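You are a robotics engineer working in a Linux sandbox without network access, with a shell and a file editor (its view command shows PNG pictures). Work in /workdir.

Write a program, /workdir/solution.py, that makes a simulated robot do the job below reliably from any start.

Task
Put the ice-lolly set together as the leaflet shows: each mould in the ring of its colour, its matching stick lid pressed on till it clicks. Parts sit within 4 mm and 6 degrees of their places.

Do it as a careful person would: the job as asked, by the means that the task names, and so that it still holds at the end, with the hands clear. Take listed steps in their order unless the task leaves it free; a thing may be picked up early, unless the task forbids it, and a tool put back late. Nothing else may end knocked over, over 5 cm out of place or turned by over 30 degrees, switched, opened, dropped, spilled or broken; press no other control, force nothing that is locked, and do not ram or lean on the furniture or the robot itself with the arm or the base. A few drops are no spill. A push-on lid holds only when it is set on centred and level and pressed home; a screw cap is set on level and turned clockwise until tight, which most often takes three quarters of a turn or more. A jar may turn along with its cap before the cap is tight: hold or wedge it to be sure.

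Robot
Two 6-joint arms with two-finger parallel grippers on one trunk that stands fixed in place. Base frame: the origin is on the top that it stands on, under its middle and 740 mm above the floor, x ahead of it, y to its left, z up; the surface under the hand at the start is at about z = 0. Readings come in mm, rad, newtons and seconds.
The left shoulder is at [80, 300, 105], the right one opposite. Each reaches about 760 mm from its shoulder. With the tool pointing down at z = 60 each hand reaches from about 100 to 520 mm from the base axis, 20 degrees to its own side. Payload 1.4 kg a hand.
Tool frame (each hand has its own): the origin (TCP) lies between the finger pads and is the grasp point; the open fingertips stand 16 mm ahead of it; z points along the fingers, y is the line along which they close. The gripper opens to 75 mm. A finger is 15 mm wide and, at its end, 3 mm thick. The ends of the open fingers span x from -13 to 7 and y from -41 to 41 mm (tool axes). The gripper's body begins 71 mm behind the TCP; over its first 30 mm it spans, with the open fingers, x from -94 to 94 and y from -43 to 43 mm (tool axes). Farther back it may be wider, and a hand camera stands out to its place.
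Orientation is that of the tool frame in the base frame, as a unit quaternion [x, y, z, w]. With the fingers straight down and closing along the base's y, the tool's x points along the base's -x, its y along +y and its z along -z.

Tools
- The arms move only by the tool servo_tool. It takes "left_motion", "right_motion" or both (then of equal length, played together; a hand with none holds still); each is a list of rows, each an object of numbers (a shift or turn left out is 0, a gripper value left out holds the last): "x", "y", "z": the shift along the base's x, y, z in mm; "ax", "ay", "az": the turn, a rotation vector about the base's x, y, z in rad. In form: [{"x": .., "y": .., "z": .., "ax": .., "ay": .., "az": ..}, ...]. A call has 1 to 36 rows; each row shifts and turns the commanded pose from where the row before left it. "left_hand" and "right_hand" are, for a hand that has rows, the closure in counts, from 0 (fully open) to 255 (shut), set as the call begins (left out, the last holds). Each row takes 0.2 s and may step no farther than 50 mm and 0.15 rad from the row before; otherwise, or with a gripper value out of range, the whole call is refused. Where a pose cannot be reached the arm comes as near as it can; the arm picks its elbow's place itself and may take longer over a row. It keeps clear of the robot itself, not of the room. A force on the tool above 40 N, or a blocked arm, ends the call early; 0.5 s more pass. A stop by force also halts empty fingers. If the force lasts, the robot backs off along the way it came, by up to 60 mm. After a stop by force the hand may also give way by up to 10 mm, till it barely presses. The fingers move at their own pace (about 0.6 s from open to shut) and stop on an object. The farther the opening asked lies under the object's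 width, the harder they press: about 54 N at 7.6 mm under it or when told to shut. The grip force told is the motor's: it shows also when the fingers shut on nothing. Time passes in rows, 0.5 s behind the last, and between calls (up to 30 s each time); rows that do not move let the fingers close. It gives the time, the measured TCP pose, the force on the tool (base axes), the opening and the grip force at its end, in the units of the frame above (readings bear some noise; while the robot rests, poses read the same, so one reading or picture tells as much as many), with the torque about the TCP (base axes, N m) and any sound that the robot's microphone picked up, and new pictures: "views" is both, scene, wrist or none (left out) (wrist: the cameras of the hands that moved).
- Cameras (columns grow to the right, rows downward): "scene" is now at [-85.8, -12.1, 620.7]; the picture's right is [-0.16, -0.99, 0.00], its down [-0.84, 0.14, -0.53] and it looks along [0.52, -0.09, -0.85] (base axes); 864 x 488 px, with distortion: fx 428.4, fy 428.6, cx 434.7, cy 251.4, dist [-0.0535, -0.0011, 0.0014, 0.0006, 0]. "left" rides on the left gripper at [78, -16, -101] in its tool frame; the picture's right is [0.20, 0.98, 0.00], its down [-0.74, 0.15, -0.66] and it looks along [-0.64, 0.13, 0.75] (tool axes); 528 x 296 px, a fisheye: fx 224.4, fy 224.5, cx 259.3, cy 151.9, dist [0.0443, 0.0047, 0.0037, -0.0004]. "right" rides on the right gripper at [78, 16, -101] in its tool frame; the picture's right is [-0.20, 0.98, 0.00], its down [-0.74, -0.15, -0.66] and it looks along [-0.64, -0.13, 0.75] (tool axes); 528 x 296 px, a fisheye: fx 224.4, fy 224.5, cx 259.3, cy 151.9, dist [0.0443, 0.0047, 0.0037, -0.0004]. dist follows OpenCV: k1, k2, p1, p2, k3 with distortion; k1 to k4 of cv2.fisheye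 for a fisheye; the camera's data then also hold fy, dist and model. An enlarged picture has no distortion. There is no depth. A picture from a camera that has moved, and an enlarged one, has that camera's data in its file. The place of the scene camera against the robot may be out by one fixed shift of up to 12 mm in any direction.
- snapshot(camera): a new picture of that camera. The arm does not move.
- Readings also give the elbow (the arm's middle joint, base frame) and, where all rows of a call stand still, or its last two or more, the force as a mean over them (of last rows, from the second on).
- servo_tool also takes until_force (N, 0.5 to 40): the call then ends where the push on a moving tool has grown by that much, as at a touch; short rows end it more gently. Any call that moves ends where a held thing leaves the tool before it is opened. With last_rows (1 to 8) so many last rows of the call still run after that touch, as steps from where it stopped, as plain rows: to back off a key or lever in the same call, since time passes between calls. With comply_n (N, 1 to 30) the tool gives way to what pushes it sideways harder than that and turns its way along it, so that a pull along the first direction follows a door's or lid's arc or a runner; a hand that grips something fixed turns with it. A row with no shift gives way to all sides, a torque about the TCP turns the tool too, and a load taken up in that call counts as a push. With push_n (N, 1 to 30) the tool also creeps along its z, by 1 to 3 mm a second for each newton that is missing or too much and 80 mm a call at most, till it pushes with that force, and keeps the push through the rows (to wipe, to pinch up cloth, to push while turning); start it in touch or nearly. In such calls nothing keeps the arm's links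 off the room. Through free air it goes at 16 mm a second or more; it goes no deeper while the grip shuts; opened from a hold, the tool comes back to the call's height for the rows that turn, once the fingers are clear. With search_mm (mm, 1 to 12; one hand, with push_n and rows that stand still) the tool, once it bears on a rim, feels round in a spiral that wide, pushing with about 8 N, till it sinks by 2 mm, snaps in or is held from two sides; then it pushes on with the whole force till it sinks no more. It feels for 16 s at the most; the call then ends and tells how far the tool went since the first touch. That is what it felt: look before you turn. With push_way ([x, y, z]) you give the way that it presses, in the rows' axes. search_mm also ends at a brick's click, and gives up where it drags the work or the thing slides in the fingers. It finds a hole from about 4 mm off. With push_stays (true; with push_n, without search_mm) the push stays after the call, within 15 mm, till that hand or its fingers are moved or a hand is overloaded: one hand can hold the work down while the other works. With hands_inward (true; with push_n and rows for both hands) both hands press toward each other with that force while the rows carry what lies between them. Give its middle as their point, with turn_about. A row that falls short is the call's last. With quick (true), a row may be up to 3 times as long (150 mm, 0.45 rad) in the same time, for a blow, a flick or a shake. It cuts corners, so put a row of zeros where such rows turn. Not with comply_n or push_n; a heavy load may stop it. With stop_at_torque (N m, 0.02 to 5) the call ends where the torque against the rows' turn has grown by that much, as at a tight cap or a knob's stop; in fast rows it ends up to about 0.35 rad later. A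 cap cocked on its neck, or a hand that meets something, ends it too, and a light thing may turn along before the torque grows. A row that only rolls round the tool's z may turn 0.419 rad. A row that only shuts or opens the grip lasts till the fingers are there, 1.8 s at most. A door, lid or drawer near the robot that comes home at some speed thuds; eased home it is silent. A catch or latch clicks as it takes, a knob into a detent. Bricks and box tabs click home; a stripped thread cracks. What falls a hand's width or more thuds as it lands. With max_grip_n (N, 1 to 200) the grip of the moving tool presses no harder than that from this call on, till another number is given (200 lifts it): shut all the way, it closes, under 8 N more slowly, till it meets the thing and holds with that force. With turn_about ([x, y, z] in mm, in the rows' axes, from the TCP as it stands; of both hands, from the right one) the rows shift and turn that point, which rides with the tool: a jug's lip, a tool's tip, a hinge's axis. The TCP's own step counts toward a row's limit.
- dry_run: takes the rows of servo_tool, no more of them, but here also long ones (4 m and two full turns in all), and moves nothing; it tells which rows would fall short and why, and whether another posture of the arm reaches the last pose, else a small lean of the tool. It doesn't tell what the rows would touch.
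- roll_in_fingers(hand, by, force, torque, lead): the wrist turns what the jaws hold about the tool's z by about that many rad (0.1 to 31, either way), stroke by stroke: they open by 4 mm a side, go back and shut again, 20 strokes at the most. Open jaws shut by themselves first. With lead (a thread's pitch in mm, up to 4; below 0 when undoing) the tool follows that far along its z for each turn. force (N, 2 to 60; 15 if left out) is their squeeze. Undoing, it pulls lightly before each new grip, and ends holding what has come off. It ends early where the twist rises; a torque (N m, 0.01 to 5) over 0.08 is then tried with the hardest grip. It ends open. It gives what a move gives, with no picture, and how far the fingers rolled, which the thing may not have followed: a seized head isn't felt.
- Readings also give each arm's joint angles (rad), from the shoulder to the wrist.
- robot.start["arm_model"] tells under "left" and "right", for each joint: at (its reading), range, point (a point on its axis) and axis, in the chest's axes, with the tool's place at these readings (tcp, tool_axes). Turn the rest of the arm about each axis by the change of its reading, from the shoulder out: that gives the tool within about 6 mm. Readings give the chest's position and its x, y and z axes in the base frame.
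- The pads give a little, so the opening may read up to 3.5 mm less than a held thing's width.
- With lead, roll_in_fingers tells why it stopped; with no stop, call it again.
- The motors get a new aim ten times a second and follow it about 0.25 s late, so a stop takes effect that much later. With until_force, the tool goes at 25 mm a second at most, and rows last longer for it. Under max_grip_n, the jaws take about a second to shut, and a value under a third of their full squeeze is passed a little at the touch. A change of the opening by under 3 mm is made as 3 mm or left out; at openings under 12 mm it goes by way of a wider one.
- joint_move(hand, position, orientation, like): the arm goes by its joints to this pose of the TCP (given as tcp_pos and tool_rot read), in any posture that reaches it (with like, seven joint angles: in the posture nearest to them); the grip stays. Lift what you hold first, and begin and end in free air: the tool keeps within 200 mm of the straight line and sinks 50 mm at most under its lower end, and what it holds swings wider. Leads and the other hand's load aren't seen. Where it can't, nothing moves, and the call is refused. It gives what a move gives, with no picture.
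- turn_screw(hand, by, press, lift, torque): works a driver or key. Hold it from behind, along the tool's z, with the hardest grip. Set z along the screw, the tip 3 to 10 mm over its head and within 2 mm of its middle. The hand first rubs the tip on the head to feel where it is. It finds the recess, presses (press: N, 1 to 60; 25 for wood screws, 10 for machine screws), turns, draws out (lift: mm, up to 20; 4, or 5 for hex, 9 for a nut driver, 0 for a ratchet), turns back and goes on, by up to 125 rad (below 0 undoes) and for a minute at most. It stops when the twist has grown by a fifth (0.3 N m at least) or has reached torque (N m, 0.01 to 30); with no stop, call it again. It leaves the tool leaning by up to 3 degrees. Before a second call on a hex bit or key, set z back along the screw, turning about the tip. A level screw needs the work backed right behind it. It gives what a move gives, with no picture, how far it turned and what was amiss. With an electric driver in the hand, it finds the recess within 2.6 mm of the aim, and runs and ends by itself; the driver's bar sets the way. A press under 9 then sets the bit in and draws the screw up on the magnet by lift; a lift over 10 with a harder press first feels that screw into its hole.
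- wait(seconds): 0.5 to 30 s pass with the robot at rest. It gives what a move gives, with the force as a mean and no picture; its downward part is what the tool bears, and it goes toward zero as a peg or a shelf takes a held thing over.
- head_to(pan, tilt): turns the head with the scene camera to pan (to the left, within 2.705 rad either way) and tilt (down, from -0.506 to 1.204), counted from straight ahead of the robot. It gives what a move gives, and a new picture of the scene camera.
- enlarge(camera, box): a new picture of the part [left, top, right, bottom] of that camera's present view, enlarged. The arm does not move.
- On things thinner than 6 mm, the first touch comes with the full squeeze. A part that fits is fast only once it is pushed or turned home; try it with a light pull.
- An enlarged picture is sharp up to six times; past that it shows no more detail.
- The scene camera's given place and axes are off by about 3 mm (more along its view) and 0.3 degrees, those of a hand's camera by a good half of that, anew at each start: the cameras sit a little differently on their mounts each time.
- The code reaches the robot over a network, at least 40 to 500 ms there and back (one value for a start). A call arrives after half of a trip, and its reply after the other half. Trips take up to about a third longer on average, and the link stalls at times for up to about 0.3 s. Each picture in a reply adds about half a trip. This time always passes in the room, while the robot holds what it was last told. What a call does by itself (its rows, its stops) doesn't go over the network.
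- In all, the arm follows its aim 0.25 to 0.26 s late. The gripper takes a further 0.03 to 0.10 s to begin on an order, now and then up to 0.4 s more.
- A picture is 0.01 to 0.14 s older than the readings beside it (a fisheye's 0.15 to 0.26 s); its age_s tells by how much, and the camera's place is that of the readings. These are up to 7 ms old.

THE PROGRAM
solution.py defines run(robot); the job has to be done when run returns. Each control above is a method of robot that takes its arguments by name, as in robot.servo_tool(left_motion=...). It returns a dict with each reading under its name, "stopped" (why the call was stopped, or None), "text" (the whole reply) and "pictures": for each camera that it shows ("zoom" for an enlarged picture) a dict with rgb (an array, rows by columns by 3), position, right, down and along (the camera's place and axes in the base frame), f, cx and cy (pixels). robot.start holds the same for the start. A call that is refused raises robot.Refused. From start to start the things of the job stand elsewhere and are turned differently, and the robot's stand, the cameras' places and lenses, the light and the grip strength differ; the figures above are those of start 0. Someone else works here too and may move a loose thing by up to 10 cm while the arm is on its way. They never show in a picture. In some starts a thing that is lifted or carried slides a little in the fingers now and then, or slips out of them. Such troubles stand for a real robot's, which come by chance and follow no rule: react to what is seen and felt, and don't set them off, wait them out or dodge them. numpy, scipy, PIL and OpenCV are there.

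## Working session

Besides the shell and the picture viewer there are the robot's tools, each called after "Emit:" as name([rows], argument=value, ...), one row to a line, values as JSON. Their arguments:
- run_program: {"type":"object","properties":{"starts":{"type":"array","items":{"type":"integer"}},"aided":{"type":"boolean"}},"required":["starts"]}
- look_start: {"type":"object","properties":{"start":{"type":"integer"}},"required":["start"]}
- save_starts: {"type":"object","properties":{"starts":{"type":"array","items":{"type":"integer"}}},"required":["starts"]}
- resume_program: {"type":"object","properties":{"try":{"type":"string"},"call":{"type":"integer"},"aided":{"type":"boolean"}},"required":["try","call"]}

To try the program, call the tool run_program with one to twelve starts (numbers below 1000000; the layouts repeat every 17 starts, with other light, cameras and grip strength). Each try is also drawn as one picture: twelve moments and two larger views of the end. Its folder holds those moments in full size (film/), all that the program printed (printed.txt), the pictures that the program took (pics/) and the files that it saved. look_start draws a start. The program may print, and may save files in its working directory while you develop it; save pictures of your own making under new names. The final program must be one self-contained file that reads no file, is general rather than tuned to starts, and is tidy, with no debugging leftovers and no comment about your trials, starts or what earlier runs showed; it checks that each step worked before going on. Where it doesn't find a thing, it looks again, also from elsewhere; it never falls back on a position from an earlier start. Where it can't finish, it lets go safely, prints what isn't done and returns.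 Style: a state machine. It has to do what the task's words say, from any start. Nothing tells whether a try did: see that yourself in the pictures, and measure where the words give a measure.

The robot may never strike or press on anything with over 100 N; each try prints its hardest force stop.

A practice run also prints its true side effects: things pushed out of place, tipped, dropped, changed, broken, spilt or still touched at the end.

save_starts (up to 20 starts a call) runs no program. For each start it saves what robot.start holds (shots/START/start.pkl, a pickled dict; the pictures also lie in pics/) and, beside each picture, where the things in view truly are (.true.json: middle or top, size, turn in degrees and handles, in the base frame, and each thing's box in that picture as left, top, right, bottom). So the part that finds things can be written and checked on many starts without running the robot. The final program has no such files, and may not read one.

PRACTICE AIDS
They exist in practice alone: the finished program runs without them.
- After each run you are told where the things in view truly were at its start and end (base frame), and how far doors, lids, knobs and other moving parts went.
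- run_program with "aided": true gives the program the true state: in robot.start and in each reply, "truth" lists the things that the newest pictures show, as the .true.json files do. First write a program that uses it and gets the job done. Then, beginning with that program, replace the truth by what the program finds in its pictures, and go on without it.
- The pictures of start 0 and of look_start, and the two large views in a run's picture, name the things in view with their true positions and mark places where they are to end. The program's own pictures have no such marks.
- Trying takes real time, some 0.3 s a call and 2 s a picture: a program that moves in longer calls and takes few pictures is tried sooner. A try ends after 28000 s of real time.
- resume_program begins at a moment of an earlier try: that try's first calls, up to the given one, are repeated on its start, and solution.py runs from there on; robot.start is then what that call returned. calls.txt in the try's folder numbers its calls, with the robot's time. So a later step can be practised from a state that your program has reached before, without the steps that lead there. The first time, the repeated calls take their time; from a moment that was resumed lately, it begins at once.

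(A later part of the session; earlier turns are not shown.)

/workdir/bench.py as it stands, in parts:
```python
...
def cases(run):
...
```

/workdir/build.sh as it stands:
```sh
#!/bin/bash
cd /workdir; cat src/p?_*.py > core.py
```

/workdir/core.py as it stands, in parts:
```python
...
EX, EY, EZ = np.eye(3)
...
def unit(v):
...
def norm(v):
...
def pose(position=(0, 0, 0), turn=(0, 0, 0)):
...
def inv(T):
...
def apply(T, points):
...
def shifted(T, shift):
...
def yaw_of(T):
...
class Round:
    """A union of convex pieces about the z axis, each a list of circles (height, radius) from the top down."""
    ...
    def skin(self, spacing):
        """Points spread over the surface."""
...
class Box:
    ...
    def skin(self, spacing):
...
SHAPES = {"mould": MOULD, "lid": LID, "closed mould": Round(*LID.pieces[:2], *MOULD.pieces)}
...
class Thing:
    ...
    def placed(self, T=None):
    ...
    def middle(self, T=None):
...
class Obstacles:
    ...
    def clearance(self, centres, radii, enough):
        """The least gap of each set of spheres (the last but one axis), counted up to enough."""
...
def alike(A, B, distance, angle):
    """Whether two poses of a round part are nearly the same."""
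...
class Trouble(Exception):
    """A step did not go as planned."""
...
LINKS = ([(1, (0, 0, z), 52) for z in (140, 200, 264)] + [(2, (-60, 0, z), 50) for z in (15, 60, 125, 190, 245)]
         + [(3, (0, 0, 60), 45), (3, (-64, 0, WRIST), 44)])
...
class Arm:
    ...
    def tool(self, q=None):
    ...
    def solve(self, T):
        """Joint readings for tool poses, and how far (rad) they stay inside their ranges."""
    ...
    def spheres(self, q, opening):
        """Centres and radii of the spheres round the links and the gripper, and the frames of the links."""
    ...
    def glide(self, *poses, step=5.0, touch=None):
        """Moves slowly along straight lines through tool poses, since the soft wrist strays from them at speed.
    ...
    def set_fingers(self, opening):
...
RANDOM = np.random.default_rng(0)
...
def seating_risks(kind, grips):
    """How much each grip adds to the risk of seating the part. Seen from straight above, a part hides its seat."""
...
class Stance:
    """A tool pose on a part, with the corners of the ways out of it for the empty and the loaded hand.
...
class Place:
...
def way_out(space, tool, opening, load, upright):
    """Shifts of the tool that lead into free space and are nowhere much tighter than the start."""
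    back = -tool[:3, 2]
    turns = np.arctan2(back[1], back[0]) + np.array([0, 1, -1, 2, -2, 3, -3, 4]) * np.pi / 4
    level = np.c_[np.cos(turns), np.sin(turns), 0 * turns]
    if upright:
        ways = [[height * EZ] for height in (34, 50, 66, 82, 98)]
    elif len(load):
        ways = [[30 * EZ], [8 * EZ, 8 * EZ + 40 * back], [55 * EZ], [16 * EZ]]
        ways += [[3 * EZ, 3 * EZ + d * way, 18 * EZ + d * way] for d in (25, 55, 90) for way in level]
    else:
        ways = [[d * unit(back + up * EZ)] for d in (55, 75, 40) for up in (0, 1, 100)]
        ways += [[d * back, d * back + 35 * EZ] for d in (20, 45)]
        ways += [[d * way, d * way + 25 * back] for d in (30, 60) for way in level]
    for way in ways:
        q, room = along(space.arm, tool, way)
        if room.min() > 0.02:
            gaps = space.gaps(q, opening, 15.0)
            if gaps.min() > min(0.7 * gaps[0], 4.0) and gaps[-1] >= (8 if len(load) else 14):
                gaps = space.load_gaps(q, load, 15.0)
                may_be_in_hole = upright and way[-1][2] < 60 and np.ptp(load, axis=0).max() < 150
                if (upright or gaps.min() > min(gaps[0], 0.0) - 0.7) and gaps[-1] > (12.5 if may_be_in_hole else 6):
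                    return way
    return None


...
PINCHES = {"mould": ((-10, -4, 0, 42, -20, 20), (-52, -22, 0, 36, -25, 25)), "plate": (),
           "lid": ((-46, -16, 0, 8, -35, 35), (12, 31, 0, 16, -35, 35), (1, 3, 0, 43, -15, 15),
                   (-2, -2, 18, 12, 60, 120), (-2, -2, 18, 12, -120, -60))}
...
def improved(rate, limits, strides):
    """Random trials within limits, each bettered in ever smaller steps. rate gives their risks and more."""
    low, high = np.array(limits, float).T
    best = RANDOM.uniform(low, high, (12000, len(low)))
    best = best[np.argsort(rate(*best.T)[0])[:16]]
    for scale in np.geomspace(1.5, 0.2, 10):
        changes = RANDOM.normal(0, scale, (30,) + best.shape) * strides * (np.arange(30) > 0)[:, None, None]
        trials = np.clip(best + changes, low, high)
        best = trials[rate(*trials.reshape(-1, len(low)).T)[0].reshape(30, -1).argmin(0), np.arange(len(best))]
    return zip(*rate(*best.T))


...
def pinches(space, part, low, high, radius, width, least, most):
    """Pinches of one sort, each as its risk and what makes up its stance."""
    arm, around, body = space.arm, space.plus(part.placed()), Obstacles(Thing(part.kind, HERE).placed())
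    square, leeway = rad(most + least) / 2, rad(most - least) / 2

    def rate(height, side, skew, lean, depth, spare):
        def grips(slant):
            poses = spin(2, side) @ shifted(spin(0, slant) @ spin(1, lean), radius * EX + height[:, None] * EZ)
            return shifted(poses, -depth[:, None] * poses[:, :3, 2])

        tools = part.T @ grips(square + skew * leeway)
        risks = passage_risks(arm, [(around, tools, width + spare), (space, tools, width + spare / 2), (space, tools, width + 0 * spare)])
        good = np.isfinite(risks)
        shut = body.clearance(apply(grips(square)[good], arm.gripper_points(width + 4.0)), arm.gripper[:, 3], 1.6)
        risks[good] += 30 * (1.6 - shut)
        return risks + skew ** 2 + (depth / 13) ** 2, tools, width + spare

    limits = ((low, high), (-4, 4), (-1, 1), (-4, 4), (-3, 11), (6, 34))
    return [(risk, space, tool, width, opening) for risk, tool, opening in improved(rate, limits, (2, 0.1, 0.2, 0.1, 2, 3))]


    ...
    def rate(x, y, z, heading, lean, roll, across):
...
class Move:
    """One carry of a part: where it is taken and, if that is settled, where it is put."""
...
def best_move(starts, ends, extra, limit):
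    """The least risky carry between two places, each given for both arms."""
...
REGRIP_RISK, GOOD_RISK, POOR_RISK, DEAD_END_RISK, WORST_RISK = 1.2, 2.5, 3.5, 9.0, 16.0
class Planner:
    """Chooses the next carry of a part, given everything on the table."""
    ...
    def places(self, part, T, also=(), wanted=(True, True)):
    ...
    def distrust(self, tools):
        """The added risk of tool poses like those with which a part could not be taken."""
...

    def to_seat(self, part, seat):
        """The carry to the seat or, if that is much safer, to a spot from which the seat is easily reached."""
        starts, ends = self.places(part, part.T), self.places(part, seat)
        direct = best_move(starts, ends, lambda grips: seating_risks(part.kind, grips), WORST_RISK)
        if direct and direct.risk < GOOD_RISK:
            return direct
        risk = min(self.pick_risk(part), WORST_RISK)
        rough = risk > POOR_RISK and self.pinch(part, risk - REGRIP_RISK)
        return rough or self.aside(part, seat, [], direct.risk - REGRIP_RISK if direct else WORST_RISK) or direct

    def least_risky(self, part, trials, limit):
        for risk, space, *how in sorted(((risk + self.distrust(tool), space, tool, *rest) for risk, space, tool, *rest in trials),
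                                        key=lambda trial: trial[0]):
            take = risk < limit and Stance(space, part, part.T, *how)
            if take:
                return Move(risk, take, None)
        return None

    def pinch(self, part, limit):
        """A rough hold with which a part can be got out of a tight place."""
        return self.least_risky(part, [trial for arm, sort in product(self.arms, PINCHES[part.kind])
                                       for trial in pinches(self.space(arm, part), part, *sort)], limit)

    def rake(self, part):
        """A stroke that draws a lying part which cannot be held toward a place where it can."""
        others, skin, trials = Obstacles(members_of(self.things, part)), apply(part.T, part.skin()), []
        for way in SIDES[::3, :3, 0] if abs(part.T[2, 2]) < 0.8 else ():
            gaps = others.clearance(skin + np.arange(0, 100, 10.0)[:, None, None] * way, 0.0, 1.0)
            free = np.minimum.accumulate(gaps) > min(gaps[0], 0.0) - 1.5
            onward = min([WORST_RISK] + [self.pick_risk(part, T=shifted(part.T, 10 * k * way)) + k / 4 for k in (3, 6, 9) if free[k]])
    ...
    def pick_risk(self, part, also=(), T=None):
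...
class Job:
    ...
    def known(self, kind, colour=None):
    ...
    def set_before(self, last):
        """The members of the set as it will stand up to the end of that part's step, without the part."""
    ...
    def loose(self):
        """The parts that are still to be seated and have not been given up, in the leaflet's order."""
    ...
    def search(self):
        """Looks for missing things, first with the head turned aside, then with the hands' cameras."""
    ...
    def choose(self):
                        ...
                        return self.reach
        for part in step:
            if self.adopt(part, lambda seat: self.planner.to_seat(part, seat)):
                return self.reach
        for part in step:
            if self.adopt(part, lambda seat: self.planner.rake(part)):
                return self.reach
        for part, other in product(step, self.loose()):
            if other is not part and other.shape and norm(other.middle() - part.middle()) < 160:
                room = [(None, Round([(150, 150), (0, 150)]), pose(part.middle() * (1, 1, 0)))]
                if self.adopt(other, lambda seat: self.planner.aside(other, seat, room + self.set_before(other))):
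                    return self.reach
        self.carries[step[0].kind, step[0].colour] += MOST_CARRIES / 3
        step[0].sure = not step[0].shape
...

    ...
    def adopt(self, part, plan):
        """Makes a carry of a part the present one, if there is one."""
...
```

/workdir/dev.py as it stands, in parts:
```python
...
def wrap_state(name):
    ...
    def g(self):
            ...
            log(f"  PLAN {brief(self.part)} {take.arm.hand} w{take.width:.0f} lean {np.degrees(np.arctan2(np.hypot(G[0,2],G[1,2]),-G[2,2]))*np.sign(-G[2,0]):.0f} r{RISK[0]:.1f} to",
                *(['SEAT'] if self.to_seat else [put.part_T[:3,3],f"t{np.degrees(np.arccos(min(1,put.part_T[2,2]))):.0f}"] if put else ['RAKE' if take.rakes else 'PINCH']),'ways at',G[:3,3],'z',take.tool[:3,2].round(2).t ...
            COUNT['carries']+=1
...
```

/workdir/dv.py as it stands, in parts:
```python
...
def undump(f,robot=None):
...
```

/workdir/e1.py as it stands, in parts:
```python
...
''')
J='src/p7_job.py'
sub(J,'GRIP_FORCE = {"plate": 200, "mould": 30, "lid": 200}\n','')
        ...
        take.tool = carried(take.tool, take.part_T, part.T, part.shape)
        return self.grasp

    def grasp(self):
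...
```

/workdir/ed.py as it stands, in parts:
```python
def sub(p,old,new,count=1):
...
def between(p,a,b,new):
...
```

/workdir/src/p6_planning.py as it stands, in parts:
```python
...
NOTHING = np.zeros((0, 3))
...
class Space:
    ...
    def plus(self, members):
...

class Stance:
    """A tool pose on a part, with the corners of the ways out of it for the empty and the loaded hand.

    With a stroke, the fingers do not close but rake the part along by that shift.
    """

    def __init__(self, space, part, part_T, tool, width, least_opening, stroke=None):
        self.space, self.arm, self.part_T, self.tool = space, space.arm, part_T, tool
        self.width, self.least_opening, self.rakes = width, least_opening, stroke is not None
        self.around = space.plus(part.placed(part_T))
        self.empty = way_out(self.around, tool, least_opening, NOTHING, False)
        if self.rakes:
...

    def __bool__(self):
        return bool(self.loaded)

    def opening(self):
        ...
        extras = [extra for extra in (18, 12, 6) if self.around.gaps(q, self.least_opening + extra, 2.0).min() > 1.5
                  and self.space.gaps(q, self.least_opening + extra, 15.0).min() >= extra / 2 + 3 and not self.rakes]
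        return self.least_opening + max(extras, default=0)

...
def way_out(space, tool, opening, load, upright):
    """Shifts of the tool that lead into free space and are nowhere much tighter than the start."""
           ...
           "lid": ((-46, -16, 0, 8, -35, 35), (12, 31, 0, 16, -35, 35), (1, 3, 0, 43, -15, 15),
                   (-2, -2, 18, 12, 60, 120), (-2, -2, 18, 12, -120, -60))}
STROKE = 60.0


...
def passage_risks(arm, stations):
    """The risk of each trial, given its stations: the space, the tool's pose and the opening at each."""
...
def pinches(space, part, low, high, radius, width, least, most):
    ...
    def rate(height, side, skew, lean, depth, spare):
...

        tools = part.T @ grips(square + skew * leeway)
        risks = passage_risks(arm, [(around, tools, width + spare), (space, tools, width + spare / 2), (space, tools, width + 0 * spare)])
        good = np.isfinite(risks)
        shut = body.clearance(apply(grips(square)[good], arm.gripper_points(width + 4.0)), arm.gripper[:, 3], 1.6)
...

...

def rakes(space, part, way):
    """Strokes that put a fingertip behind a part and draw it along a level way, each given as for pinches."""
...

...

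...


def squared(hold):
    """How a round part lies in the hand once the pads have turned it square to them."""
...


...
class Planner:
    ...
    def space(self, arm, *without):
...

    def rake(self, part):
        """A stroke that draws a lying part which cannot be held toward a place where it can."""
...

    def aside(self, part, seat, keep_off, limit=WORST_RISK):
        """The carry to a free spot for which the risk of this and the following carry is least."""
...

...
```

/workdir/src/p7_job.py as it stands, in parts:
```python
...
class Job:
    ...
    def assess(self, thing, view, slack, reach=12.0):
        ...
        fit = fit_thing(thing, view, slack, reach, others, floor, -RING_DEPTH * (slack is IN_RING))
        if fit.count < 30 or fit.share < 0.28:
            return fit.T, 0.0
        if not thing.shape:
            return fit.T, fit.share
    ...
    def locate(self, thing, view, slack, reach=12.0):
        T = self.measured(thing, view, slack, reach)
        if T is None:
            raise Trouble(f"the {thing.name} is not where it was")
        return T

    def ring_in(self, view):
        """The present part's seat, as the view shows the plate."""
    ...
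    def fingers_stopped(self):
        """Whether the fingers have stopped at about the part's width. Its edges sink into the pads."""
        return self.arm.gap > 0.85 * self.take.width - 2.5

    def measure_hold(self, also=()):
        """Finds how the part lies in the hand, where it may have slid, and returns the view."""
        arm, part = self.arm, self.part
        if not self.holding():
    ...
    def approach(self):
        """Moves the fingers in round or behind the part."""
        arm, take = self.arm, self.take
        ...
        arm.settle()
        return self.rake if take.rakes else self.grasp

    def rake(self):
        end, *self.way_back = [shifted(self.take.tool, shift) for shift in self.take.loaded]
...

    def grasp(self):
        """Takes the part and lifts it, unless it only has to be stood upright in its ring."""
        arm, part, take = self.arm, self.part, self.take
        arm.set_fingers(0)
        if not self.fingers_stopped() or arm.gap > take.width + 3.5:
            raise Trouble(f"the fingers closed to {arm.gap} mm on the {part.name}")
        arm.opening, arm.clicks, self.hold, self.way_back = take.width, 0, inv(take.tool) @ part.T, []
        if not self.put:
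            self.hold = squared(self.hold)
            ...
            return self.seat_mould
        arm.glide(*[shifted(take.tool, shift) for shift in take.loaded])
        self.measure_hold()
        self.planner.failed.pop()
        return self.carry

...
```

```bash
cd /workdir && cat > /tmp/e.py <<'EOF'
from ed import *
J='src/p7_job.py'; P='src/p6_planning.py'
# --- share of the outer outline
sub(J,"""        if fit.count < 30 or fit.share < 0.28:
            return fit.T, 0.0
""","""        if fit.count < max(30, 0.3 * np.sum(fit.gap > -3)) or fit.share < 0.18:
            return fit.T, 0.0
""")
# --- hold
sub(J,'''    def measure_hold(self, also=()):
        """Finds how the part lies in the hand, where it may have slid, and returns the view."""
''','''    def measure_hold(self, also=(), must=True):
        """Finds how the part lies in the hand, where it may have slid, and returns the view."""
''')
sub(J,'''        if T is None:
            raise Trouble(f"the {part.name} cannot be made out in the hand")
        part.T, self.hold = T, inv(arm.tool()) @ T
        return view
''','''        if T is not None:
            part.T, self.hold = T, inv(arm.tool()) @ T
        elif must:
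            raise Trouble(f"the {part.name} cannot be made out in the hand")
        return view
''')
sub(J,'''        arm.glide(*[shifted(take.tool, shift) for shift in take.loaded])
        self.measure_hold()
''','''        arm.glide(*[shifted(take.tool, shift) for shift in take.loaded])
        self.measure_hold(must=False)
''')
sub(J,'''        self.measure_hold()
        if not alike(self.hold, planned, 5, 0.1):
''','''        self.measure_hold(must=self.to_seat)
        if not alike(self.hold, planned, 5, 0.1):
''')
sub(J,'''        return self.arm.gap > 0.85 * self.take.width - 2.5
''','''        return self.arm.gap > max(0.85 * self.take.width - 2.5, 1.0)
''')
sub(J,'''        arm.set_fingers(0)
        if not self.fingers_stopped() or arm.gap > take.width + 3.5:
''','''        arm.set_fingers(0)
        if not self.put:
            take.width = min(arm.gap + 1, take.least_opening - 6)
        if not self.fingers_stopped() or arm.gap > take.width + 3.5:
''')
# --- no rake
between(J,"    def rake(self):","    def grasp(self):","")
sub(J,"        return self.rake if take.rakes else self.grasp\n","        return self.grasp\n")
sub(J,'"""Moves the fingers in round or behind the part."""','"""Moves the fingers in round the part."""')
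between(P,"def rakes(space","def squared(","")
between(P,"    def rake(self, part):","    def aside(self","")
sub(P,"STROKE = 60.0\n","")
between(P,"class Stance:","    def __bool__",'''class Stance:
    """A tool pose on a part, with the corners of the ways out of it for the empty and the loaded hand."""

    def __init__(self, space, part, part_T, tool, width, least_opening):
        self.space, self.arm, self.part_T, self.tool = space, space.arm, part_T, tool
        self.width, self.least_opening = width, least_opening
        self.around = space.plus(part.placed(part_T))
        self.empty = way_out(self.around, tool, least_opening, NOTHING, False)
        self.loaded = self.empty and way_out(space, tool, width, apply(inv(tool) @ part_T, part.skin()), part_T[2, 2] > 0.93)

''')
sub(P," >= extra / 2 + 3 and not self.rakes]"," >= extra / 2 + 3]")
EOF
cat ed.py; python3 /tmp/e.py && sed -i "s/\['RAKE' if take.rakes else 'PINCH'\]/['PINCH']/" dev.py && grep -n "rake" src/p*.py
```

```text
def sub(p,old,new,count=1):
    s=open(p).read()
    assert old in s,(p,old[:60])
    open(p,'w').write(s.replace(old,new,count))
def between(p,a,b,new):
    s=open(p).read(); i=s.index(a); j=s.index(b,i) if b else len(s)
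    open(p,'w').write(s[:i]+new+s[j:])
src/p7_job.py:410:            if self.adopt(part, lambda seat: self.planner.rake(part)):
```

```bash
cd /workdir && grep -h "fingers closed to" runs/0[23]*/log.txt | grep PRINT | sort | uniq -c | sort -rn | head; cat > /tmp/e.py <<'EOF'
from ed import *
J='src/p7_job.py'; P='src/p6_planning.py'
between(J,"        for part in step:\n            if self.adopt(part, lambda seat: self.planner.to_seat(part, seat)):","        self.carries[step[0].kind",'''        for part in step:
            if self.adopt(part, lambda seat: self.planner.to_seat(part, seat, DEAD_END_RISK)):
                return self.reach
        for part, other in product(step, self.loose()):
            if other is not part and other.shape and norm(other.middle() - part.middle()) < 160:
                room = [(None, Round([(150, 150), (0, 150)]), pose(part.middle() * (1, 1, 0)))]
                if self.adopt(other, lambda seat: self.planner.aside(other, seat, room + self.set_before(other))):
                    return self.reach
        for part in step:
            if self.adopt(part, lambda seat: self.planner.to_seat(part, seat, WORST_RISK)):
                return self.reach
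''')
between(P,"    def to_seat(self, part, seat):","    def least_risky",'''    def to_seat(self, part, seat, limit):
        """The carry to the seat or, if that is much safer, to a spot from which the seat is easily reached."""
        starts, ends = self.places(part, part.T), self.places(part, seat)
        direct = best_move(starts, ends, lambda grips: seating_risks(part.kind, grips), limit)
        if direct and direct.risk < GOOD_RISK:
            return direct
        risk = min(self.pick_risk(part), limit)
        rough = risk > POOR_RISK and self.pinch(part, risk - REGRIP_RISK)
        if rough or risk == limit:
            return rough
        return self.aside(part, seat, [], direct.risk - REGRIP_RISK if direct else WORST_RISK) or direct

''')
between(P,"    def least_risky","    def aside(self",'''    def pinch(self, part, limit):
        """A rough hold with which a part can be got out of a tight place."""
        trials = [(risk + self.distrust(tool), space, tool, *rest) for arm, sort in product(self.arms, PINCHES[part.kind])
                  for risk, space, tool, *rest in pinches(self.space(arm, part), part, *sort)]
        for risk, space, *how in sorted(trials, key=lambda trial: trial[0]):
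            take = risk < limit and Stance(space, part, part.T, *how)
            if take:
                return Move(risk, take, None)
        return None

''')
sub(P,"(-4, 4), (-3, 11), (6, 34))","(-4, 4), (-3, 13), (6, 34))")
EOF
python3 /tmp/e.py && ./build.sh && cat > t13c.py <<'EOF'
import sys,time; sys.path.insert(0,'/workdir')
from core import *; import core
from dv import undump
np.set_printoptions(precision=2,suppress=True,linewidth=200)
J=undump('runs/030_start13/'+sys.argv[1],None); J.planner.grips=Planner(J.arms,J.things).grips
for t in J.things: t.shape=SHAPES.get(t.kind); t.members=Thing(t.kind,t.T,t.colour).members
p=J.known('lid','yellow')
if J.known('lid','green') and not J.known('lid','green').seated: J.things.remove(J.known('lid','green'))
def mk(N,K,I,M,lo):
  def heavy(rate, limits, strides):
    low, high = np.array(limits, float).T
    best = RANDOM.uniform(low, high, (N, len(low)))
    best = best[np.argsort(rate(*best.T)[0])[:K]]
    for scale in np.geomspace(1.5, lo, I):
        changes = RANDOM.normal(0, scale, (M,) + best.shape) * strides * (np.arange(M) > 0)[:, None, None]
        trials = np.clip(best + changes, low, high)
        best = trials[rate(*trials.reshape(-1, len(low)).T)[0].reshape(M, -1).argmin(0), np.arange(len(best))]
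    return zip(*rate(*best.T))
  return heavy
arm=J.arms[1]
for par in ((12000,16,10,30,0.2),(12000,12,40,20,0.05),(20000,16,40,20,0.05),(40000,16,50,20,0.05)):
    core.improved=mk(*par); t=time.time(); out=[]
    for k in range(6):
        tr=sorted(pinches(J.planner.space(arm,p),p,*PINCHES['lid'][4]),key=lambda t:t[0])
        out.append(next((t[0] for t in tr if t[0]<16 and Stance(t[1],p,p.T,*t[2:])),99))
    print(par,np.array(out),f'{(time.time()-t)/6:.1f}s')
EOF
ls runs/030_start13/state*choose*; python3 t13c.py state_334_choose.pkl & python3 t13c.py state_641_choose.pkl; wait
```

```text
      4 PRINT grasp: the fingers closed to 37.0 mm on the yellow lid
      2 PRINT grasp: the fingers closed to 0.0 mm on the plate
      1 PRINT grasp: the fingers closed to 36.9 mm on the red lid
runs/030_start13/state_100_choose.pkl
runs/030_start13/state_121_choose.pkl
runs/030_start13/state_147_choose.pkl
runs/030_start13/state_169_choose.pkl
runs/030_start13/state_200_choose.pkl
runs/030_start13/state_224_choose.pkl
runs/030_start13/state_249_choose.pkl
runs/030_start13/state_252_choose.pkl
runs/030_start13/state_274_choose.pkl
runs/030_start13/state_305_choose.pkl
runs/030_start13/state_334_choose.pkl
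runs/030_start13/state_338_choose.pkl
runs/030_start13/state_342_choose.pkl
runs/030_start13/state_362_choose.pkl
runs/030_start13/state_365_choose.pkl
runs/030_start13/state_386_choose.pkl
runs/030_start13/state_389_choose.pkl
runs/030_start13/state_408_choose.pkl
runs/030_start13/state_411_choose.pkl
runs/030_start13/state_431_choose.pkl
runs/030_start13/state_435_choose.pkl
runs/030_start13/state_456_choose.pkl
runs/030_start13/state_476_choose.pkl
runs/030_start13/state_507_choose.pkl
runs/030_start13/state_50_choose.pkl
runs/030_start13/state_538_choose.pkl
runs/030_start13/state_558_choose.pkl
runs/030_start13/state_589_choose.pkl
runs/030_start13/state_610_choose.pkl
runs/030_start13/state_641_choose.pkl
runs/030_start13/state_72_choose.pkl
(12000, 16, 10, 30, 0.2) [99.   99.   99.   99.    6.91 99.  ] 1.3s
(12000, 12, 40, 20, 0.05) [99 99 99 99 99 99] 1.6s
(20000, 16, 40, 20, 0.05) [99 99 99 99 99 99] 2.3s
(40000, 16, 50, 20, 0.05) [99 99 99 99 99 99] 3.7s
(12000, 16, 10, 30, 0.2) [3.16 2.97 3.11 3.13 2.96 2.94] 1.2s
(12000, 12, 40, 20, 0.05) [2.88 2.98 2.88 2.91 2.85 2.96] 1.6s
(20000, 16, 40, 20, 0.05) [2.92 2.88 2.85 2.85 2.91 2.87] 2.5s
(40000, 16, 50, 20, 0.05) [2.87 2.85 2.86 2.85 2.86 2.86] 3.7s
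```

```bash
cd /workdir && sed -i 's/for par in .*/for par in ((12000,12,30,20,0.08),):/; s/range(6)/range(4)/' t13c.py && cat >> t13c.py <<'EOF'
print(sys.argv[1], p.T[:3,3], p.T[:3,2], (inv(J.known('lid rack').T)@p.T)[:3,3], [ (t.name,t.middle().round()) for t in J.things if t.shape and norm(t.middle()-p.middle())<170])
EOF
for s in 334 342 365 641; do python3 t13c.py state_${s}_choose.pkl; done; grep -n "yellow" runs/030_start13/log.txt | grep -v "^.*#" | cut -c1-220 | head -40
```

```text
(12000, 12, 30, 20, 0.08) [2.92 2.88 2.89 2.99] 0.7s
state_334_choose.pkl [ 415.47 -332.13   28.99] [-0.21 -0.9  -0.38] [ 39.38 -20.32  28.99] [('purple lid', array([ 419., -392.,   56.])), ('yellow lid', array([ 417., -325.,   32.]))]
(12000, 12, 30, 20, 0.08) [99 99 99 99] 0.7s
state_342_choose.pkl [ 427.59 -328.15   24.11] [-0.2  -0.9  -0.38] [ 51.19 -15.5   24.11] [('purple lid', array([ 419., -392.,   56.])), ('yellow lid', array([ 429., -321.,   27.]))]
(12000, 12, 30, 20, 0.08) [99 99 99 99] 0.8s
state_365_choose.pkl [ 421.14 -334.68   30.37] [-0.3  -0.88 -0.37] [ 45.18 -22.4   30.37] [('purple lid', array([ 419., -392.,   56.])), ('yellow lid', array([ 424., -328.,   33.]))]
(12000, 12, 30, 20, 0.08) [99 99 99 99] 0.7s
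state_641_choose.pkl [ 417.98 -333.51   28.94] [-0.34 -0.86 -0.38] [ 41.9  -21.46  28.94] [('yellow lid', array([ 421., -327.,   32.]))]
120:  PLAN yellow mould [276.7 425.   50.4] t0 left w42 lean 30 r0.1 to SEAT ways at [ 0.  0. -7.] z [0.18, 0.46, -0.87] [[-10, -25, 48]] [[0, 0, 50]] [[0, 0, 66]] [[-19, 20, 48]] cpu 0.1
121:> reach yellow mould call 100
126:  fit31 reach[0] yellow mould at [277.1 424.7  93.8] t0.7 moved [ 0.2 -0.6  0.9] 0.3d n=167 share=0.85 | vs truth [ 0.7 -0.7  0.3] t0
127:> approach yellow mould call 104
129:> grasp yellow mould call 105
132:  fit32 measure_hold[0] yellow mould at [276.1 426.6 144.1] t1.2 moved [-0.8  1.5  0.6] 1.1d n=135 share=0.83 | vs truth [ 0.3 -0.3  0.7] t1
133:> carry yellow mould call 108
136:  fit33 measure_hold[0] yellow mould at [259.2   4.3 161.6] t0.6 moved [-0.8  0.7 -0.4] 0.2d n=120 share=0.65 | vs truth [3.2 0.7 2.1] t1
137:> seat_mould yellow mould call 110
141:  fit34 measure_hold[0] yellow mould at [261.4   1.1 150.2] t0.1 moved [0.  0.2 0. ] 0.1d n=96 share=0.63 | vs truth [2.4 1.1 1.7] t1
146:> release yellow mould call 116
149:> verify yellow mould call 118
152:  fit37 judge yellow mould at [262.6  -0.7  97. ] t0.5 moved [ 1.1 -0.8  0. ] 0.5d n=98 share=0.86 | vs truth [ 0.2  0.4 -0.5] t0
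153:  VERIFIED yellow mould [261.5   0.1  54.5] t0
356:> inspect yellow lid call 249
360:  found yellow lid [ 417.2 -324.9   32.1] t113
489:  PLAN yellow lid [ 417.2 -324.9   32.1] t113 right w45 lean -95 r11.9 to RAKE ways at [ -2.5 -35.5 -12.7] z [0.8, -0.03, -0.6] [[-44, 2, 33]] [[-42, 42, 0], [-86, 44, 33]] cpu 13.5
490:> reach yellow lid call 334
495:  fit104 reach[0] yellow lid at [ 418.9 -333.    28.4] t112.5 moved [ 3.5 -0.8 -0.6] 1.5d n=169 share=0.79 | vs truth [ 2.8 -1.8 -0.6] t112
497:  PLAN yellow lid [ 420.8 -325.8   31.4] t112 right w28 lean -88 r14.1 to RAKE ways at [ -6.  -39.6  -5.3] z [0.67, 0.17, -0.72] [[-37, -9, 40]] [[-60, 0, 0], [-97, -9, 40]] cpu 14.2
498:> reach yellow lid call 338
503:  fit106 reach[0] yellow lid at [ 427.6 -328.2   24.1] t112.5 moved [ 8.7  4.8 -4.3] 2.0d n=96 share=0.46 | vs truth [11.2  3.1 -4.8] t112
505:  PLAN yellow lid [ 429.2 -320.9   27.2] t113 right w8 lean -109 r14.0 to RAKE ways at [-12.3 -33.1  11.2] z [0.72, -0.24, -0.65] [[-40, 13, 36]] [[-42, 42, 0], [-82, 56, 36]] cpu 14.6
506:> reach yellow lid call 342
511:  fit108 reach[0] yellow lid at [ 422.1 -331.7   25.7] t112.5 moved [-5.5 -3.6  1.6] 0.5d n=101 share=0.46 | vs truth [ 5.8 -0.5 -3.3] t112
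512:> approach yellow lid call 346
517:> rake yellow lid call 350
522:  found yellow lid [ 420.4 -325.    32.1] t113 unsure
524:> inspect yellow lid call 362
528:  found yellow lid [ 423.5 -327.6   33.3] t112
530:  PLAN yellow lid [ 423.5 -327.6   33.3] t112 left w70 lean -91 r12.5 to RAKE ways at [-41.3 -15.4 -25. ] z [0.95, -0.28, -0.15] [[-52, 15, 8]] [[-60, 0, 0], [-34, 14, 0], [-57, 21, 4]] cpu 13.6
531:> reach yellow lid call 365
536:  fit111 reach[0] yellow lid at [ 419.8 -333.9   27.6] t111.8 moved [-1.3  0.8 -2.8] 0.4d n=107 share=0.50 | vs truth [ 2.2 -2.8 -1.4] t112
537:> approach yellow lid call 369
538:  MOVED yellow stick lid [420.0, -324.0, 32.0] -> [430.0, -329.0, 32.0] t 113 call 370
543:> rake yellow lid call 373
549:  found yellow lid [ 428.3 -328.2   32.1] t113 unsure
551:> inspect yellow lid call 386
555:  found yellow lid [ 427.9 -326.6   30.9] t112
557:  PLAN yellow lid [ 427.9 -326.6   30.9] t112 right w70 lean 82 r13.3 to RAKE ways at [-43.2  -6.8 -25.1] z [0.79, 0.01, -0.62] [[-43, 0, 34]] [[-60, 0, 0], [-103, 0, 34]] cpu 13.7
```

```bash
cd /workdir && cat > t_ray.py <<'EOF'
from bench import *
import re
rows=[]
for run in sorted(sum((glob.glob(f'runs/{r}_start*') for r in sys.argv[1:]),[])):
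    if not os.path.exists(run+'/cases.pkl'): continue
    C=[c for c in cases(run)]
    by={}
    for c in C: by.setdefault(c['call'],c)
    call=None
    for l in open(run+'/log.txt'):
        m=re.search(r'#(\d+) t',l)
        if m: call=int(m.group(1))
        m=re.search(r'fit(\d+) reach\[\d\] (\w+ \w+) at \[(.*?)\] t([\d.]+) moved \[(.*?)\].*share=([\d.]+) \| vs truth \[(.*?)\]',l)
        if m and call+2 in by:
            c=by[call+2]; p=np.array(m.group(3).split(),float); d=np.array(m.group(5).split(),float); ray=unit(p-c['T'][:3,3])
            rows.append((d@ray,norm(d-(d@ray)*ray),float(m.group(6)),'lid' in m.group(2),float(m.group(4))>20,norm(p-c['T'][:3,3])))
R=np.array(rows)
for lid in (0,1):
  for ly in (0,1):
    r=R[(R[:,3]==lid)&(R[:,4]==ly)]
    print('lid' if lid else 'mould','lying' if ly else 'upright',len(r),'along',np.percentile(r[:,0],[0,10,50,90,100]),'lateral',np.percentile(r[:,1],[50,90,100]),'dist',np.median(r[:,5]))
EOF
python3 t_ray.py 029 030
```

```text
mould upright 40 along [-1.7 -0.8  0.2  1.7 10.1] lateral [0.8 3.8 6.5] dist 171.76539135453245
mould lying 6 along [-2.9 -2.1 -0.7  3.   3.1] lateral [1.4 5.3 6.6] dist 179.25753043633682
lid upright 14 along [-7.9 -1.5 -0.5  1.2  1.7] lateral [0.9 2.1 7.4] dist 191.20679849803832
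lid lying 62 along [-6.1 -3.5 -0.2  2.5 10.8] lateral [1.5 4.4 7.3] dist 182.93045007171014
```

```bash
cd /workdir && cat > t13d.py <<'EOF'
import sys,time; sys.path.insert(0,'/workdir')
from core import *; import core
from dv import undump
np.set_printoptions(precision=2,suppress=True,linewidth=200)
J=undump('runs/030_start13/'+sys.argv[1],None); J.planner.grips=Planner(J.arms,J.things).grips
for t in J.things: t.shape=SHAPES.get(t.kind); t.members=Thing(t.kind,t.T,t.colour).members
p=J.known('lid','yellow')
if len(sys.argv)>2 and not J.known('lid','green').seated: J.things.remove(J.known('lid','green'))
arm=J.arms[1]
print(J.known('lid rack').T[:3,3],np.degrees(yaw_of(J.known('lid rack').T)))
for sort in (PINCHES['lid'][3],PINCHES['lid'][4],(2,2,19,4,-120,-60),(2,2,19,4,60,120)):
    tr=sorted(pinches(J.planner.space(arm,p),p,*sort),key=lambda t:t[0]); x=tr[0]; q,room=arm.solve(x[2]); sp=x[1]
    c,r,fr=arm.spheres(q[None],x[4]); per=[(float(sp.plus(p.placed()).obstacles.clearance(c[:,k:k+1],r[k:k+1],15.)[0]),k) for k in range(len(r))]
    S=Stance(sp,p,p.T,*x[2:])
    print(sort,np.array([t[0] for t in tr[:4]]),S.empty,S.loaded,'z',x[2][:3,2],'x',x[2][:3,0],'op %.0f room %.2f'%(x[4],room),'q',q,[(round(g,1),arm.gripper[k-len(LINKS)].round().tolist() if k>=len(LINKS) else k) for g,k in sorted(per)[:4]])
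EOF
python3 t13d.py state_641_choose.pkl; python3 t13d.py state_334_choose.pkl; python3 t13d.py state_334_choose.pkl 1
```

```text
[ 377.69 -309.16   -0.  ] -4.027410109545213
(-2, -2, 18, 12, 60, 120) [ 93.08 150.42 167.83 175.01] None None z [ 0.83 -0.22 -0.51] x [ 0.1  -0.85  0.52] op 18 room 0.10 q [ 0.24 -0.13  2.93 -0.68  0.4  -1.95] [(-2.3, [3.0, -4.0, -10.0, 4.0, -1.0]), (-2.2, [4.0, -3.0, 0.0, 3.0, -1.0]), (-2.0, [-90.0, 25.0, -64.0, 4.0, 1.0]), (-1.9, [-8.0, 2.0, 14.0, 2.0, 1.0])]
(-2, -2, 18, 12, -120, -60) [5.24 5.53 5.57 5.59] None None z [ 0.93 -0.06 -0.35] x [-0.19  0.75 -0.64] op 20 room 0.07 q [-0.28 -0.19  2.99 -0.9  -0.21  0.74] [(1.1, [-21.0, 4.0, -10.0, 4.0, 1.0]), (1.2, [6.0, -2.0, 14.0, 2.0, -1.0]), (1.5, [86.0, 18.0, -113.0, 24.0, 0.0]), (1.6, [-14.0, 3.0, 0.0, 3.0, 1.0])]
(2, 2, 19, 4, -120, -60) [ 5.12  5.72 44.2  49.  ] [array([-49.94,   9.13,  21.15])] None z [ 0.91 -0.17 -0.38] x [-0.16  0.7  -0.69] op 11 room 0.09 q [-0.19 -0.3   2.96 -0.75 -0.02  0.72] [(1.0, [-8.0, 2.0, 14.0, 2.0, 1.0]), (1.0, [-14.0, 3.0, 0.0, 3.0, 1.0]), (1.5, [6.0, -2.0, 14.0, 2.0, -1.0]), (1.7, [1.0, 2.0, 14.0, 2.0, 1.0])]
(2, 2, 19, 4, 60, 120) [24.25 25.7  26.29 29.36] [array([-16.46,  25.08,   0.  ]), array([-37.16,  29.38,  13.35])] None z [ 0.83 -0.17 -0.53] x [ 0.16 -0.84  0.52] op 13 room 0.04 q [ 0.18 -0.19  2.95 -0.64  0.31 -2.02] [(0.2, [4.0, -3.0, 0.0, 3.0, -1.0]), (0.2, [-8.0, 2.0, 14.0, 2.0, 1.0]), (0.6, [3.0, -4.0, -10.0, 4.0, -1.0]), (1.0, [6.0, -2.0, 14.0, 2.0, -1.0])]
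[ 377.6  -309.12   -0.  ] -4.005313396659984
(-2, -2, 18, 12, 60, 120) [inf inf inf inf] None None z [-0.68  0.67 -0.29] x [ 0.68  0.43 -0.59] op 44 room -0.82 q [-0.38  1.27  0.73  2.35 -0.39  2.35] [(-18.0, [86.0, 18.0, -113.0, 24.0, 0.0]), (-17.0, [-56.0, 14.0, -64.0, 14.0, 1.0]), (-16.8, [-30.0, 33.0, -89.0, 17.0, 0.0]), (-14.8, [-5.0, 0.0, -89.0, 17.0, 0.0])]
(-2, -2, 18, 12, -120, -60) [17.47 34.57 40.55 40.95] [array([-48.09,   0.38,  26.69])] None z [ 0.87 -0.01 -0.49] x [-0.44  0.42 -0.8 ] op 18 room 0.23 q [-0.24 -0.33  2.82 -0.45 -0.21  0.31] [(0.1, [-14.0, 3.0, 0.0, 3.0, 1.0]), (0.2, [-21.0, 4.0, -10.0, 4.0, 1.0]), (0.3, [86.0, 18.0, -113.0, 24.0, 0.0]), (0.4, [-12.0, -8.0, -31.0, 8.0, -1.0])]
(2, 2, 19, 4, -120, -60) [19.4  27.21 27.3  28.36] [array([-47.04,   0.93,  28.48])] None z [ 0.86 -0.02 -0.52] x [-0.49  0.3  -0.82] op 10 room 0.27 q [-0.22 -0.34  2.78 -0.36 -0.19  0.19] [(0.5, [-14.0, 3.0, 0.0, 3.0, 1.0]), (0.7, [-21.0, 4.0, -10.0, 4.0, 1.0]), (1.0, [-3.0, 2.0, 14.0, 2.0, 1.0]), (1.0, [-8.0, 2.0, 14.0, 2.0, 1.0])]
(2, 2, 19, 4, 60, 120) [inf inf inf inf] None None z [-0.11  0.55 -0.82] x [ 0.93 -0.23 -0.28] op 35 room -0.93 q [-0.38  0.39  1.74  1.33 -0.51  2.99] [(-10.9, [-1.0, 8.0, -31.0, 8.0, 1.0]), (-5.5, [-4.0, 12.0, -45.0, 12.0, 1.0]), (-5.2, [-14.0, -3.0, 0.0, 3.0, -1.0]), (-4.4, [-8.0, -3.0, 0.0, 3.0, -1.0])]
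[ 377.6  -309.12   -0.  ] -4.005313396659984
(-2, -2, 18, 12, 60, 120) [inf inf inf inf] None None z [-0.68  0.67 -0.29] x [ 0.68  0.43 -0.59] op 44 room -0.82 q [-0.38  1.27  0.73  2.35 -0.39  2.35] [(-18.0, [86.0, 18.0, -113.0, 24.0, 0.0]), (-17.0, [-56.0, 14.0, -64.0, 14.0, 1.0]), (-16.8, [-30.0, 33.0, -89.0, 17.0, 0.0]), (-14.8, [-5.0, 0.0, -89.0, 17.0, 0.0])]
(-2, -2, 18, 12, -120, -60) [2.97 2.98 3.15 3.42] [array([-50.61,  -6.59,  20.49])] [array([0., 0., 3.]), array([-54.89, -71.32,   3.  ]), array([-54.89, -71.32,  18.  ])] z [ 0.92  0.12 -0.37] x [-0.35  0.68 -0.64] op 21 room 0.14 q [-0.42 -0.16  2.92 -0.79 -0.52  0.58] [(2.1, [6.0, -2.0, 14.0, 2.0, -1.0]), (2.1, [-14.0, 3.0, 0.0, 3.0, 1.0]), (2.2, [86.0, 18.0, -113.0, 24.0, 0.0]), (2.4, [-21.0, 4.0, -10.0, 4.0, 1.0])]
(2, 2, 19, 4, -120, -60) [ 4.1  14.82 17.89 28.77] [array([-18.62,   0.76,   7.27]), array([-18.62,   0.76,  42.27])] [array([0., 0., 3.]), array([-66.18, -60.99,   3.  ]), array([-66.18, -60.99,  18.  ])] z [ 0.93 -0.04 -0.36] x [-0.23  0.71 -0.67] op 13 room 0.08 q [-0.33 -0.25  2.97 -0.81 -0.28  0.66] [(1.5, [-8.0, 2.0, 14.0, 2.0, 1.0]), (1.5, [-14.0, 3.0, 0.0, 3.0, 1.0]), (1.9, [1.0, 2.0, 14.0, 2.0, 1.0]), (2.1, [6.0, -2.0, 14.0, 2.0, -1.0])]
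(2, 2, 19, 4, 60, 120) [inf inf inf inf] None None z [-0.11  0.55 -0.82] x [ 0.93 -0.23 -0.28] op 35 room -0.93 q [-0.38  0.39  1.74  1.33 -0.51  2.99] [(-10.9, [-1.0, 8.0, -31.0, 8.0, 1.0]), (-5.5, [-4.0, 12.0, -45.0, 12.0, 1.0]), (-5.2, [-14.0, -3.0, 0.0, 3.0, -1.0]), (-4.4, [-8.0, -3.0, 0.0, 3.0, -1.0])]
```

Emit:
look_start(start=13)

```text
time: 0.0
left_tcp_pos: [399.8, 296.4, 129.9]
left_tool_rot: [-0.004, 1.0, -0.004, 0.004]
left_ft_force: [-0.3, 0.6, 0.5]
left_torque: [0.0, 0.03, -0.04]
left_finger_gap: 75.0
left_finger_force: 0.1
left_joint angles: [0.005, 0.435, 0.0, 1.272, 1.428, 1.562, 0.012]
left_elbow: [191.0, 299.1, 345.1]
right_tcp_pos: [399.8, -296.9, 130.5]
right_tool_rot: [0.004, 1.0, 0.003, 0.003]
right_ft_force: [0.0, -0.6, -1.2]
right_torque: [0.01, -0.01, 0.0]
right_finger_gap: 75.0
right_finger_force: 0.0
right_joint angles: [0.003, 0.435, 0.0, 1.271, 1.429, 1.564, 0.014]
right_elbow: [191.1, -299.0, 344.9]
chest position: [0.0, -0.0, 105.0]
chest axes: [[1.0, 0.0, 0.0], [0.0, 1.0, 0.0], [0.0, 0.0, 1.0]]
head pan, tilt: [-0.119, 0.976]
pictures: runs/032_start13/pics/000_scene.png, runs/032_start13/pics/000_right.png, runs/032_start13/pics/000_left.png
```

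```bash
cd /workdir && ls runs/030_start13/fit10[0-9].jpg; python3 mont.py v/m.png 3 528 runs/030_start13/fit104.jpg runs/030_start13/fit103.jpg runs/030_start13/fit108.jpg; grep -n "fit10[2-4]" runs/030_start13/log.txt | cut -c1-150
```

```text
runs/030_start13/fit100.jpg
runs/030_start13/fit101.jpg
runs/030_start13/fit102.jpg
runs/030_start13/fit103.jpg
runs/030_start13/fit104.jpg
runs/030_start13/fit105.jpg
runs/030_start13/fit106.jpg
runs/030_start13/fit107.jpg
runs/030_start13/fit108.jpg
runs/030_start13/fit109.jpg
485:  fit102 judge red lid at [389.5  -4.8  97.5] t0.2 moved [ 0.8 -0.1  0.5] 0.2d n=129 share=0.79 | vs truth [0.6 0.2 0.5] t0
493:  fit103 learn right doubt 7 miss 0.3 marks +3 q [-0.  -0.7  2.7  0.1  0.  -0. ] err [ 0.1  0.1 -0.4  3.   0.7  0.2] [11.   0.7 -5.7]
495:  fit104 reach[0] yellow lid at [ 418.9 -333.    28.4] t112.5 moved [ 3.5 -0.8 -0.6] 1.5d n=169 share=0.79 | vs truth [ 2.8 -1.8 -0.6] t112
```

View /workdir/v/m.png

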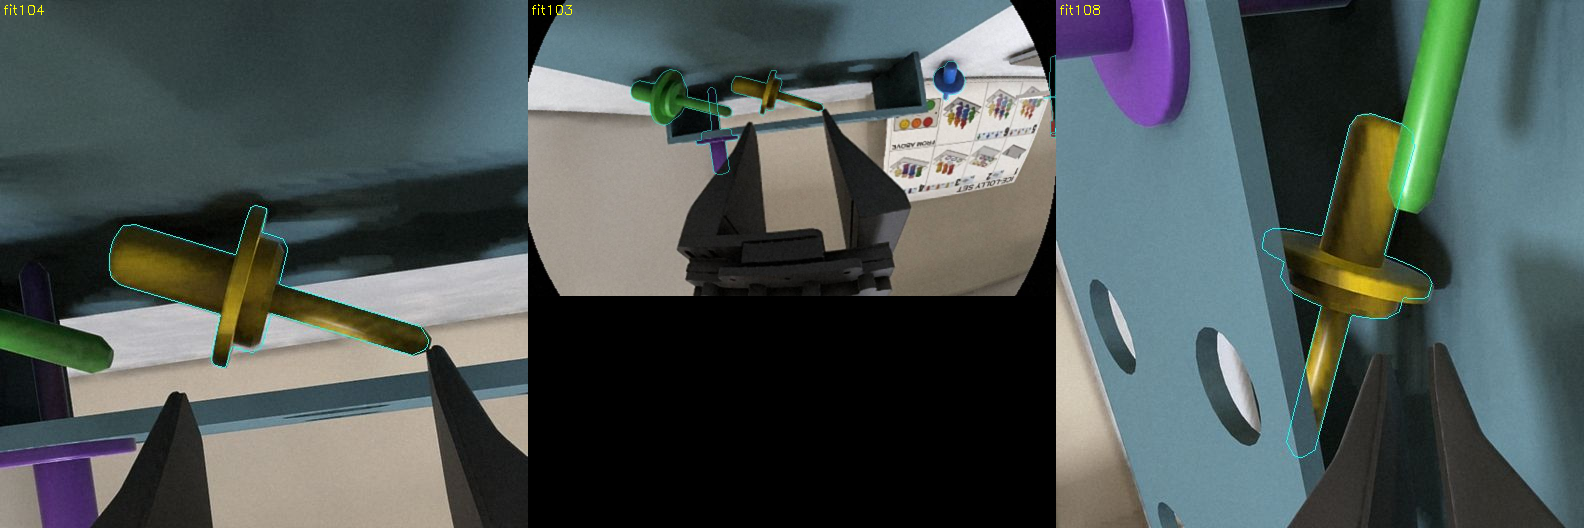

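```bash
cd /workdir && cat > /tmp/e.py <<'EOF'
from ed import *
J='src/p7_job.py'; P='src/p6_planning.py'
sub(P,"np.array([0, 1, -1, 2, -2, 3, -3, 4]) * np.pi / 4","np.array(sorted(range(-7, 9), key=abs)) * np.pi / 8")
sub(P,"for d in (25, 55, 90) for way in level]","for d in (25, 40, 60, 90) for way in level]")
between(P,"    best = best[np.argsort(rate(*best.T)[0])[:16]]","    return zip(*rate",'''    best = best[np.argsort(rate(*best.T)[0])[:16]]
    for scale in np.geomspace(1.5, 0.1, 24):
        changes = RANDOM.normal(0, scale, (20,) + best.shape) * strides * (np.arange(20) > 0)[:, None, None]
        trials = np.clip(best + changes, low, high)
        best = trials[rate(*trials.reshape(-1, len(low)).T)[0].reshape(20, -1).argmin(0), np.arange(len(best))]
''')
EOF
python3 /tmp/e.py && ./build.sh && cat > t13e.py <<'EOF'
import sys,time; sys.path.insert(0,'/workdir')
from core import *; import core
from dv import undump
np.set_printoptions(precision=2,suppress=True,linewidth=200)
J=undump('runs/030_start13/state_334_choose.pkl',None); J.planner.grips=Planner(J.arms,J.things).grips
for t in J.things: t.shape=SHAPES.get(t.kind); t.members=Thing(t.kind,t.T,t.colour).members
p=J.known('lid','yellow'); J.things.remove(J.known('lid','green'))
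if len(sys.argv)>1: J.things.remove(J.known('lid','purple'))
arm=J.arms[1]; T0=p.T
for dx in (-2,0,1.5,3,4.5,6):
    p.T=shifted(T0,(dx,0,0)); out=[]
    for sort in (PINCHES['lid'][1],PINCHES['lid'][4],(2,2,19,4,-120,-60)):
        tr=sorted(pinches(J.planner.space(arm,p),p,*sort),key=lambda t:t[0])
        out.append((round(tr[0][0],1),next(((round(t[0],1),S.loaded[-1].round().tolist()) for t in tr if t[0]<16 for S in [Stance(t[1],p,p.T,*t[2:])] if S),None)))
    print(dx,out)
EOF
python3 t13e.py; python3 t13e.py 1
```

```text
-2 [(np.float64(5.6), None), (np.float64(2.2), (np.float64(2.3), [-59.0, -8.0, 18.0])), (np.float64(3.2), (np.float64(3.2), [-65.0, -62.0, 18.0]))]
0 [(np.float64(7.0), None), (np.float64(2.9), (np.float64(2.9), [-51.0, -31.0, 18.0])), (np.float64(4.2), (np.float64(4.2), [-66.0, -61.0, 18.0]))]
1.5 [(np.float64(7.0), None), (np.float64(3.6), (np.float64(3.6), [-52.0, -31.0, 18.0])), (np.float64(4.4), None)]
3 [(np.float64(7.4), None), (np.float64(5.1), (np.float64(5.1), [-58.0, -69.0, 18.0])), (np.float64(4.6), None)]
4.5 [(np.float64(10.2), None), (np.float64(6.9), None), (np.float64(4.7), None)]
6 [(np.float64(18.6), None), (np.float64(103.5), None), (np.float64(6.3), None)]
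-2 [(np.float64(5.7), None), (np.float64(2.2), (np.float64(2.3), [-59.0, -8.0, 18.0])), (np.float64(3.2), (np.float64(3.2), [-65.0, -62.0, 18.0]))]
0 [(np.float64(7.0), None), (np.float64(2.9), (np.float64(2.9), [-51.0, -31.0, 18.0])), (np.float64(4.0), (np.float64(4.0), [-66.0, -61.0, 18.0]))]
1.5 [(np.float64(8.4), None), (np.float64(3.6), (np.float64(3.6), [-52.0, -31.0, 18.0])), (np.float64(4.4), None)]
3 [(np.float64(7.8), None), (np.float64(5.1), (np.float64(5.1), [-58.0, -69.0, 18.0])), (np.float64(4.6), None)]
4.5 [(np.float64(9.1), None), (np.float64(6.8), None), (np.float64(4.9), None)]
6 [(np.float64(18.6), None), (np.float64(103.5), None), (np.float64(6.2), None)]
```

```bash
cd /workdir && cat > /tmp/e.py <<'EOF'
from ed import *
J='src/p7_job.py'; P='src/p6_planning.py'
sub(P,"        ways += [[3 * EZ, 3 * EZ + d * way, 18 * EZ + d * way] for d in (25, 40, 60, 90) for way in level]",
"        ways += [[up * EZ, 3 * EZ + d * way, 18 * EZ + d * way] for up in (3, 0) for d in (25, 40, 60, 90) for way in level]")
sub(P,"(-2, -2, 18, 12, 60, 120), (-2, -2, 18, 12, -120, -60))}","*((height, height, radius, width, slant - 30, slant + 30) for slant in (-90, 90)\n                     for height, radius, width in ((-2, 18, 12), (2, 19, 4))))}")
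EOF
python3 /tmp/e.py && ./build.sh && sed -i "s/for sort in (PINCHES.*/for sort in PINCHES['lid'][3:5]:/" t13e.py && python3 t13e.py
```

```text
-2 [(np.float64(2.2), (np.float64(2.2), [-60.0, -8.0, 18.0])), (np.float64(3.1), (np.float64(3.1), [-65.0, -62.0, 18.0]))]
0 [(np.float64(2.9), (np.float64(2.9), [-50.0, -32.0, 18.0])), (np.float64(4.2), (np.float64(4.2), [-66.0, -61.0, 18.0]))]
1.5 [(np.float64(3.6), (np.float64(3.6), [-50.0, -33.0, 18.0])), (np.float64(4.8), None)]
3 [(np.float64(4.7), (np.float64(4.7), [-57.0, -69.0, 18.0])), (np.float64(4.7), (np.float64(5.6), [-66.0, -61.0, 18.0]))]
4.5 [(np.float64(6.9), None), (np.float64(4.6), None)]
6 [(np.float64(96.2), None), (np.float64(6.3), None)]
```

```bash
cd /workdir && cat > /tmp/e.py <<'EOF'
from ed import *
J='src/p7_job.py'; P='src/p6_planning.py'
sub(P,"        risks = passage_risks(arm, [(around, tools, width + spare), (space, tools, width + spare / 2), (space, tools, width + 0 * spare)])",
"""        risks = passage_risks(arm, [(around, tools, width + spare), (space, tools, width + spare / 2),
                                    (space, tools, width + 0 * spare), (space, tools @ pose(-40 * EZ), width + spare)])""")
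EOF
python3 /tmp/e.py && ./build.sh && python3 t13e.py
```

```text
-2 [(np.float64(2.3), (np.float64(2.3), [-60.0, -7.0, 18.0])), (np.float64(3.8), (np.float64(3.8), [-56.0, -22.0, 18.0]))]
0 [(np.float64(3.2), (np.float64(3.2), [-52.0, -30.0, 18.0])), (np.float64(5.7), (np.float64(5.7), [-65.0, -62.0, 18.0]))]
1.5 [(np.float64(4.8), (np.float64(4.8), [-53.0, -27.0, 18.0])), (np.float64(5.7), (np.float64(5.7), [-65.0, -62.0, 18.0]))]
3 [(np.float64(8.9), (np.float64(8.9), [-74.0, -51.0, 18.0])), (np.float64(5.7), (np.float64(5.7), [-56.0, -21.0, 18.0]))]
4.5 [(np.float64(54.2), None), (np.float64(11.9), (np.float64(11.9), [-65.0, -62.0, 18.0]))]
6 [(np.float64(96.2), None), (np.float64(30.9), None)]
```

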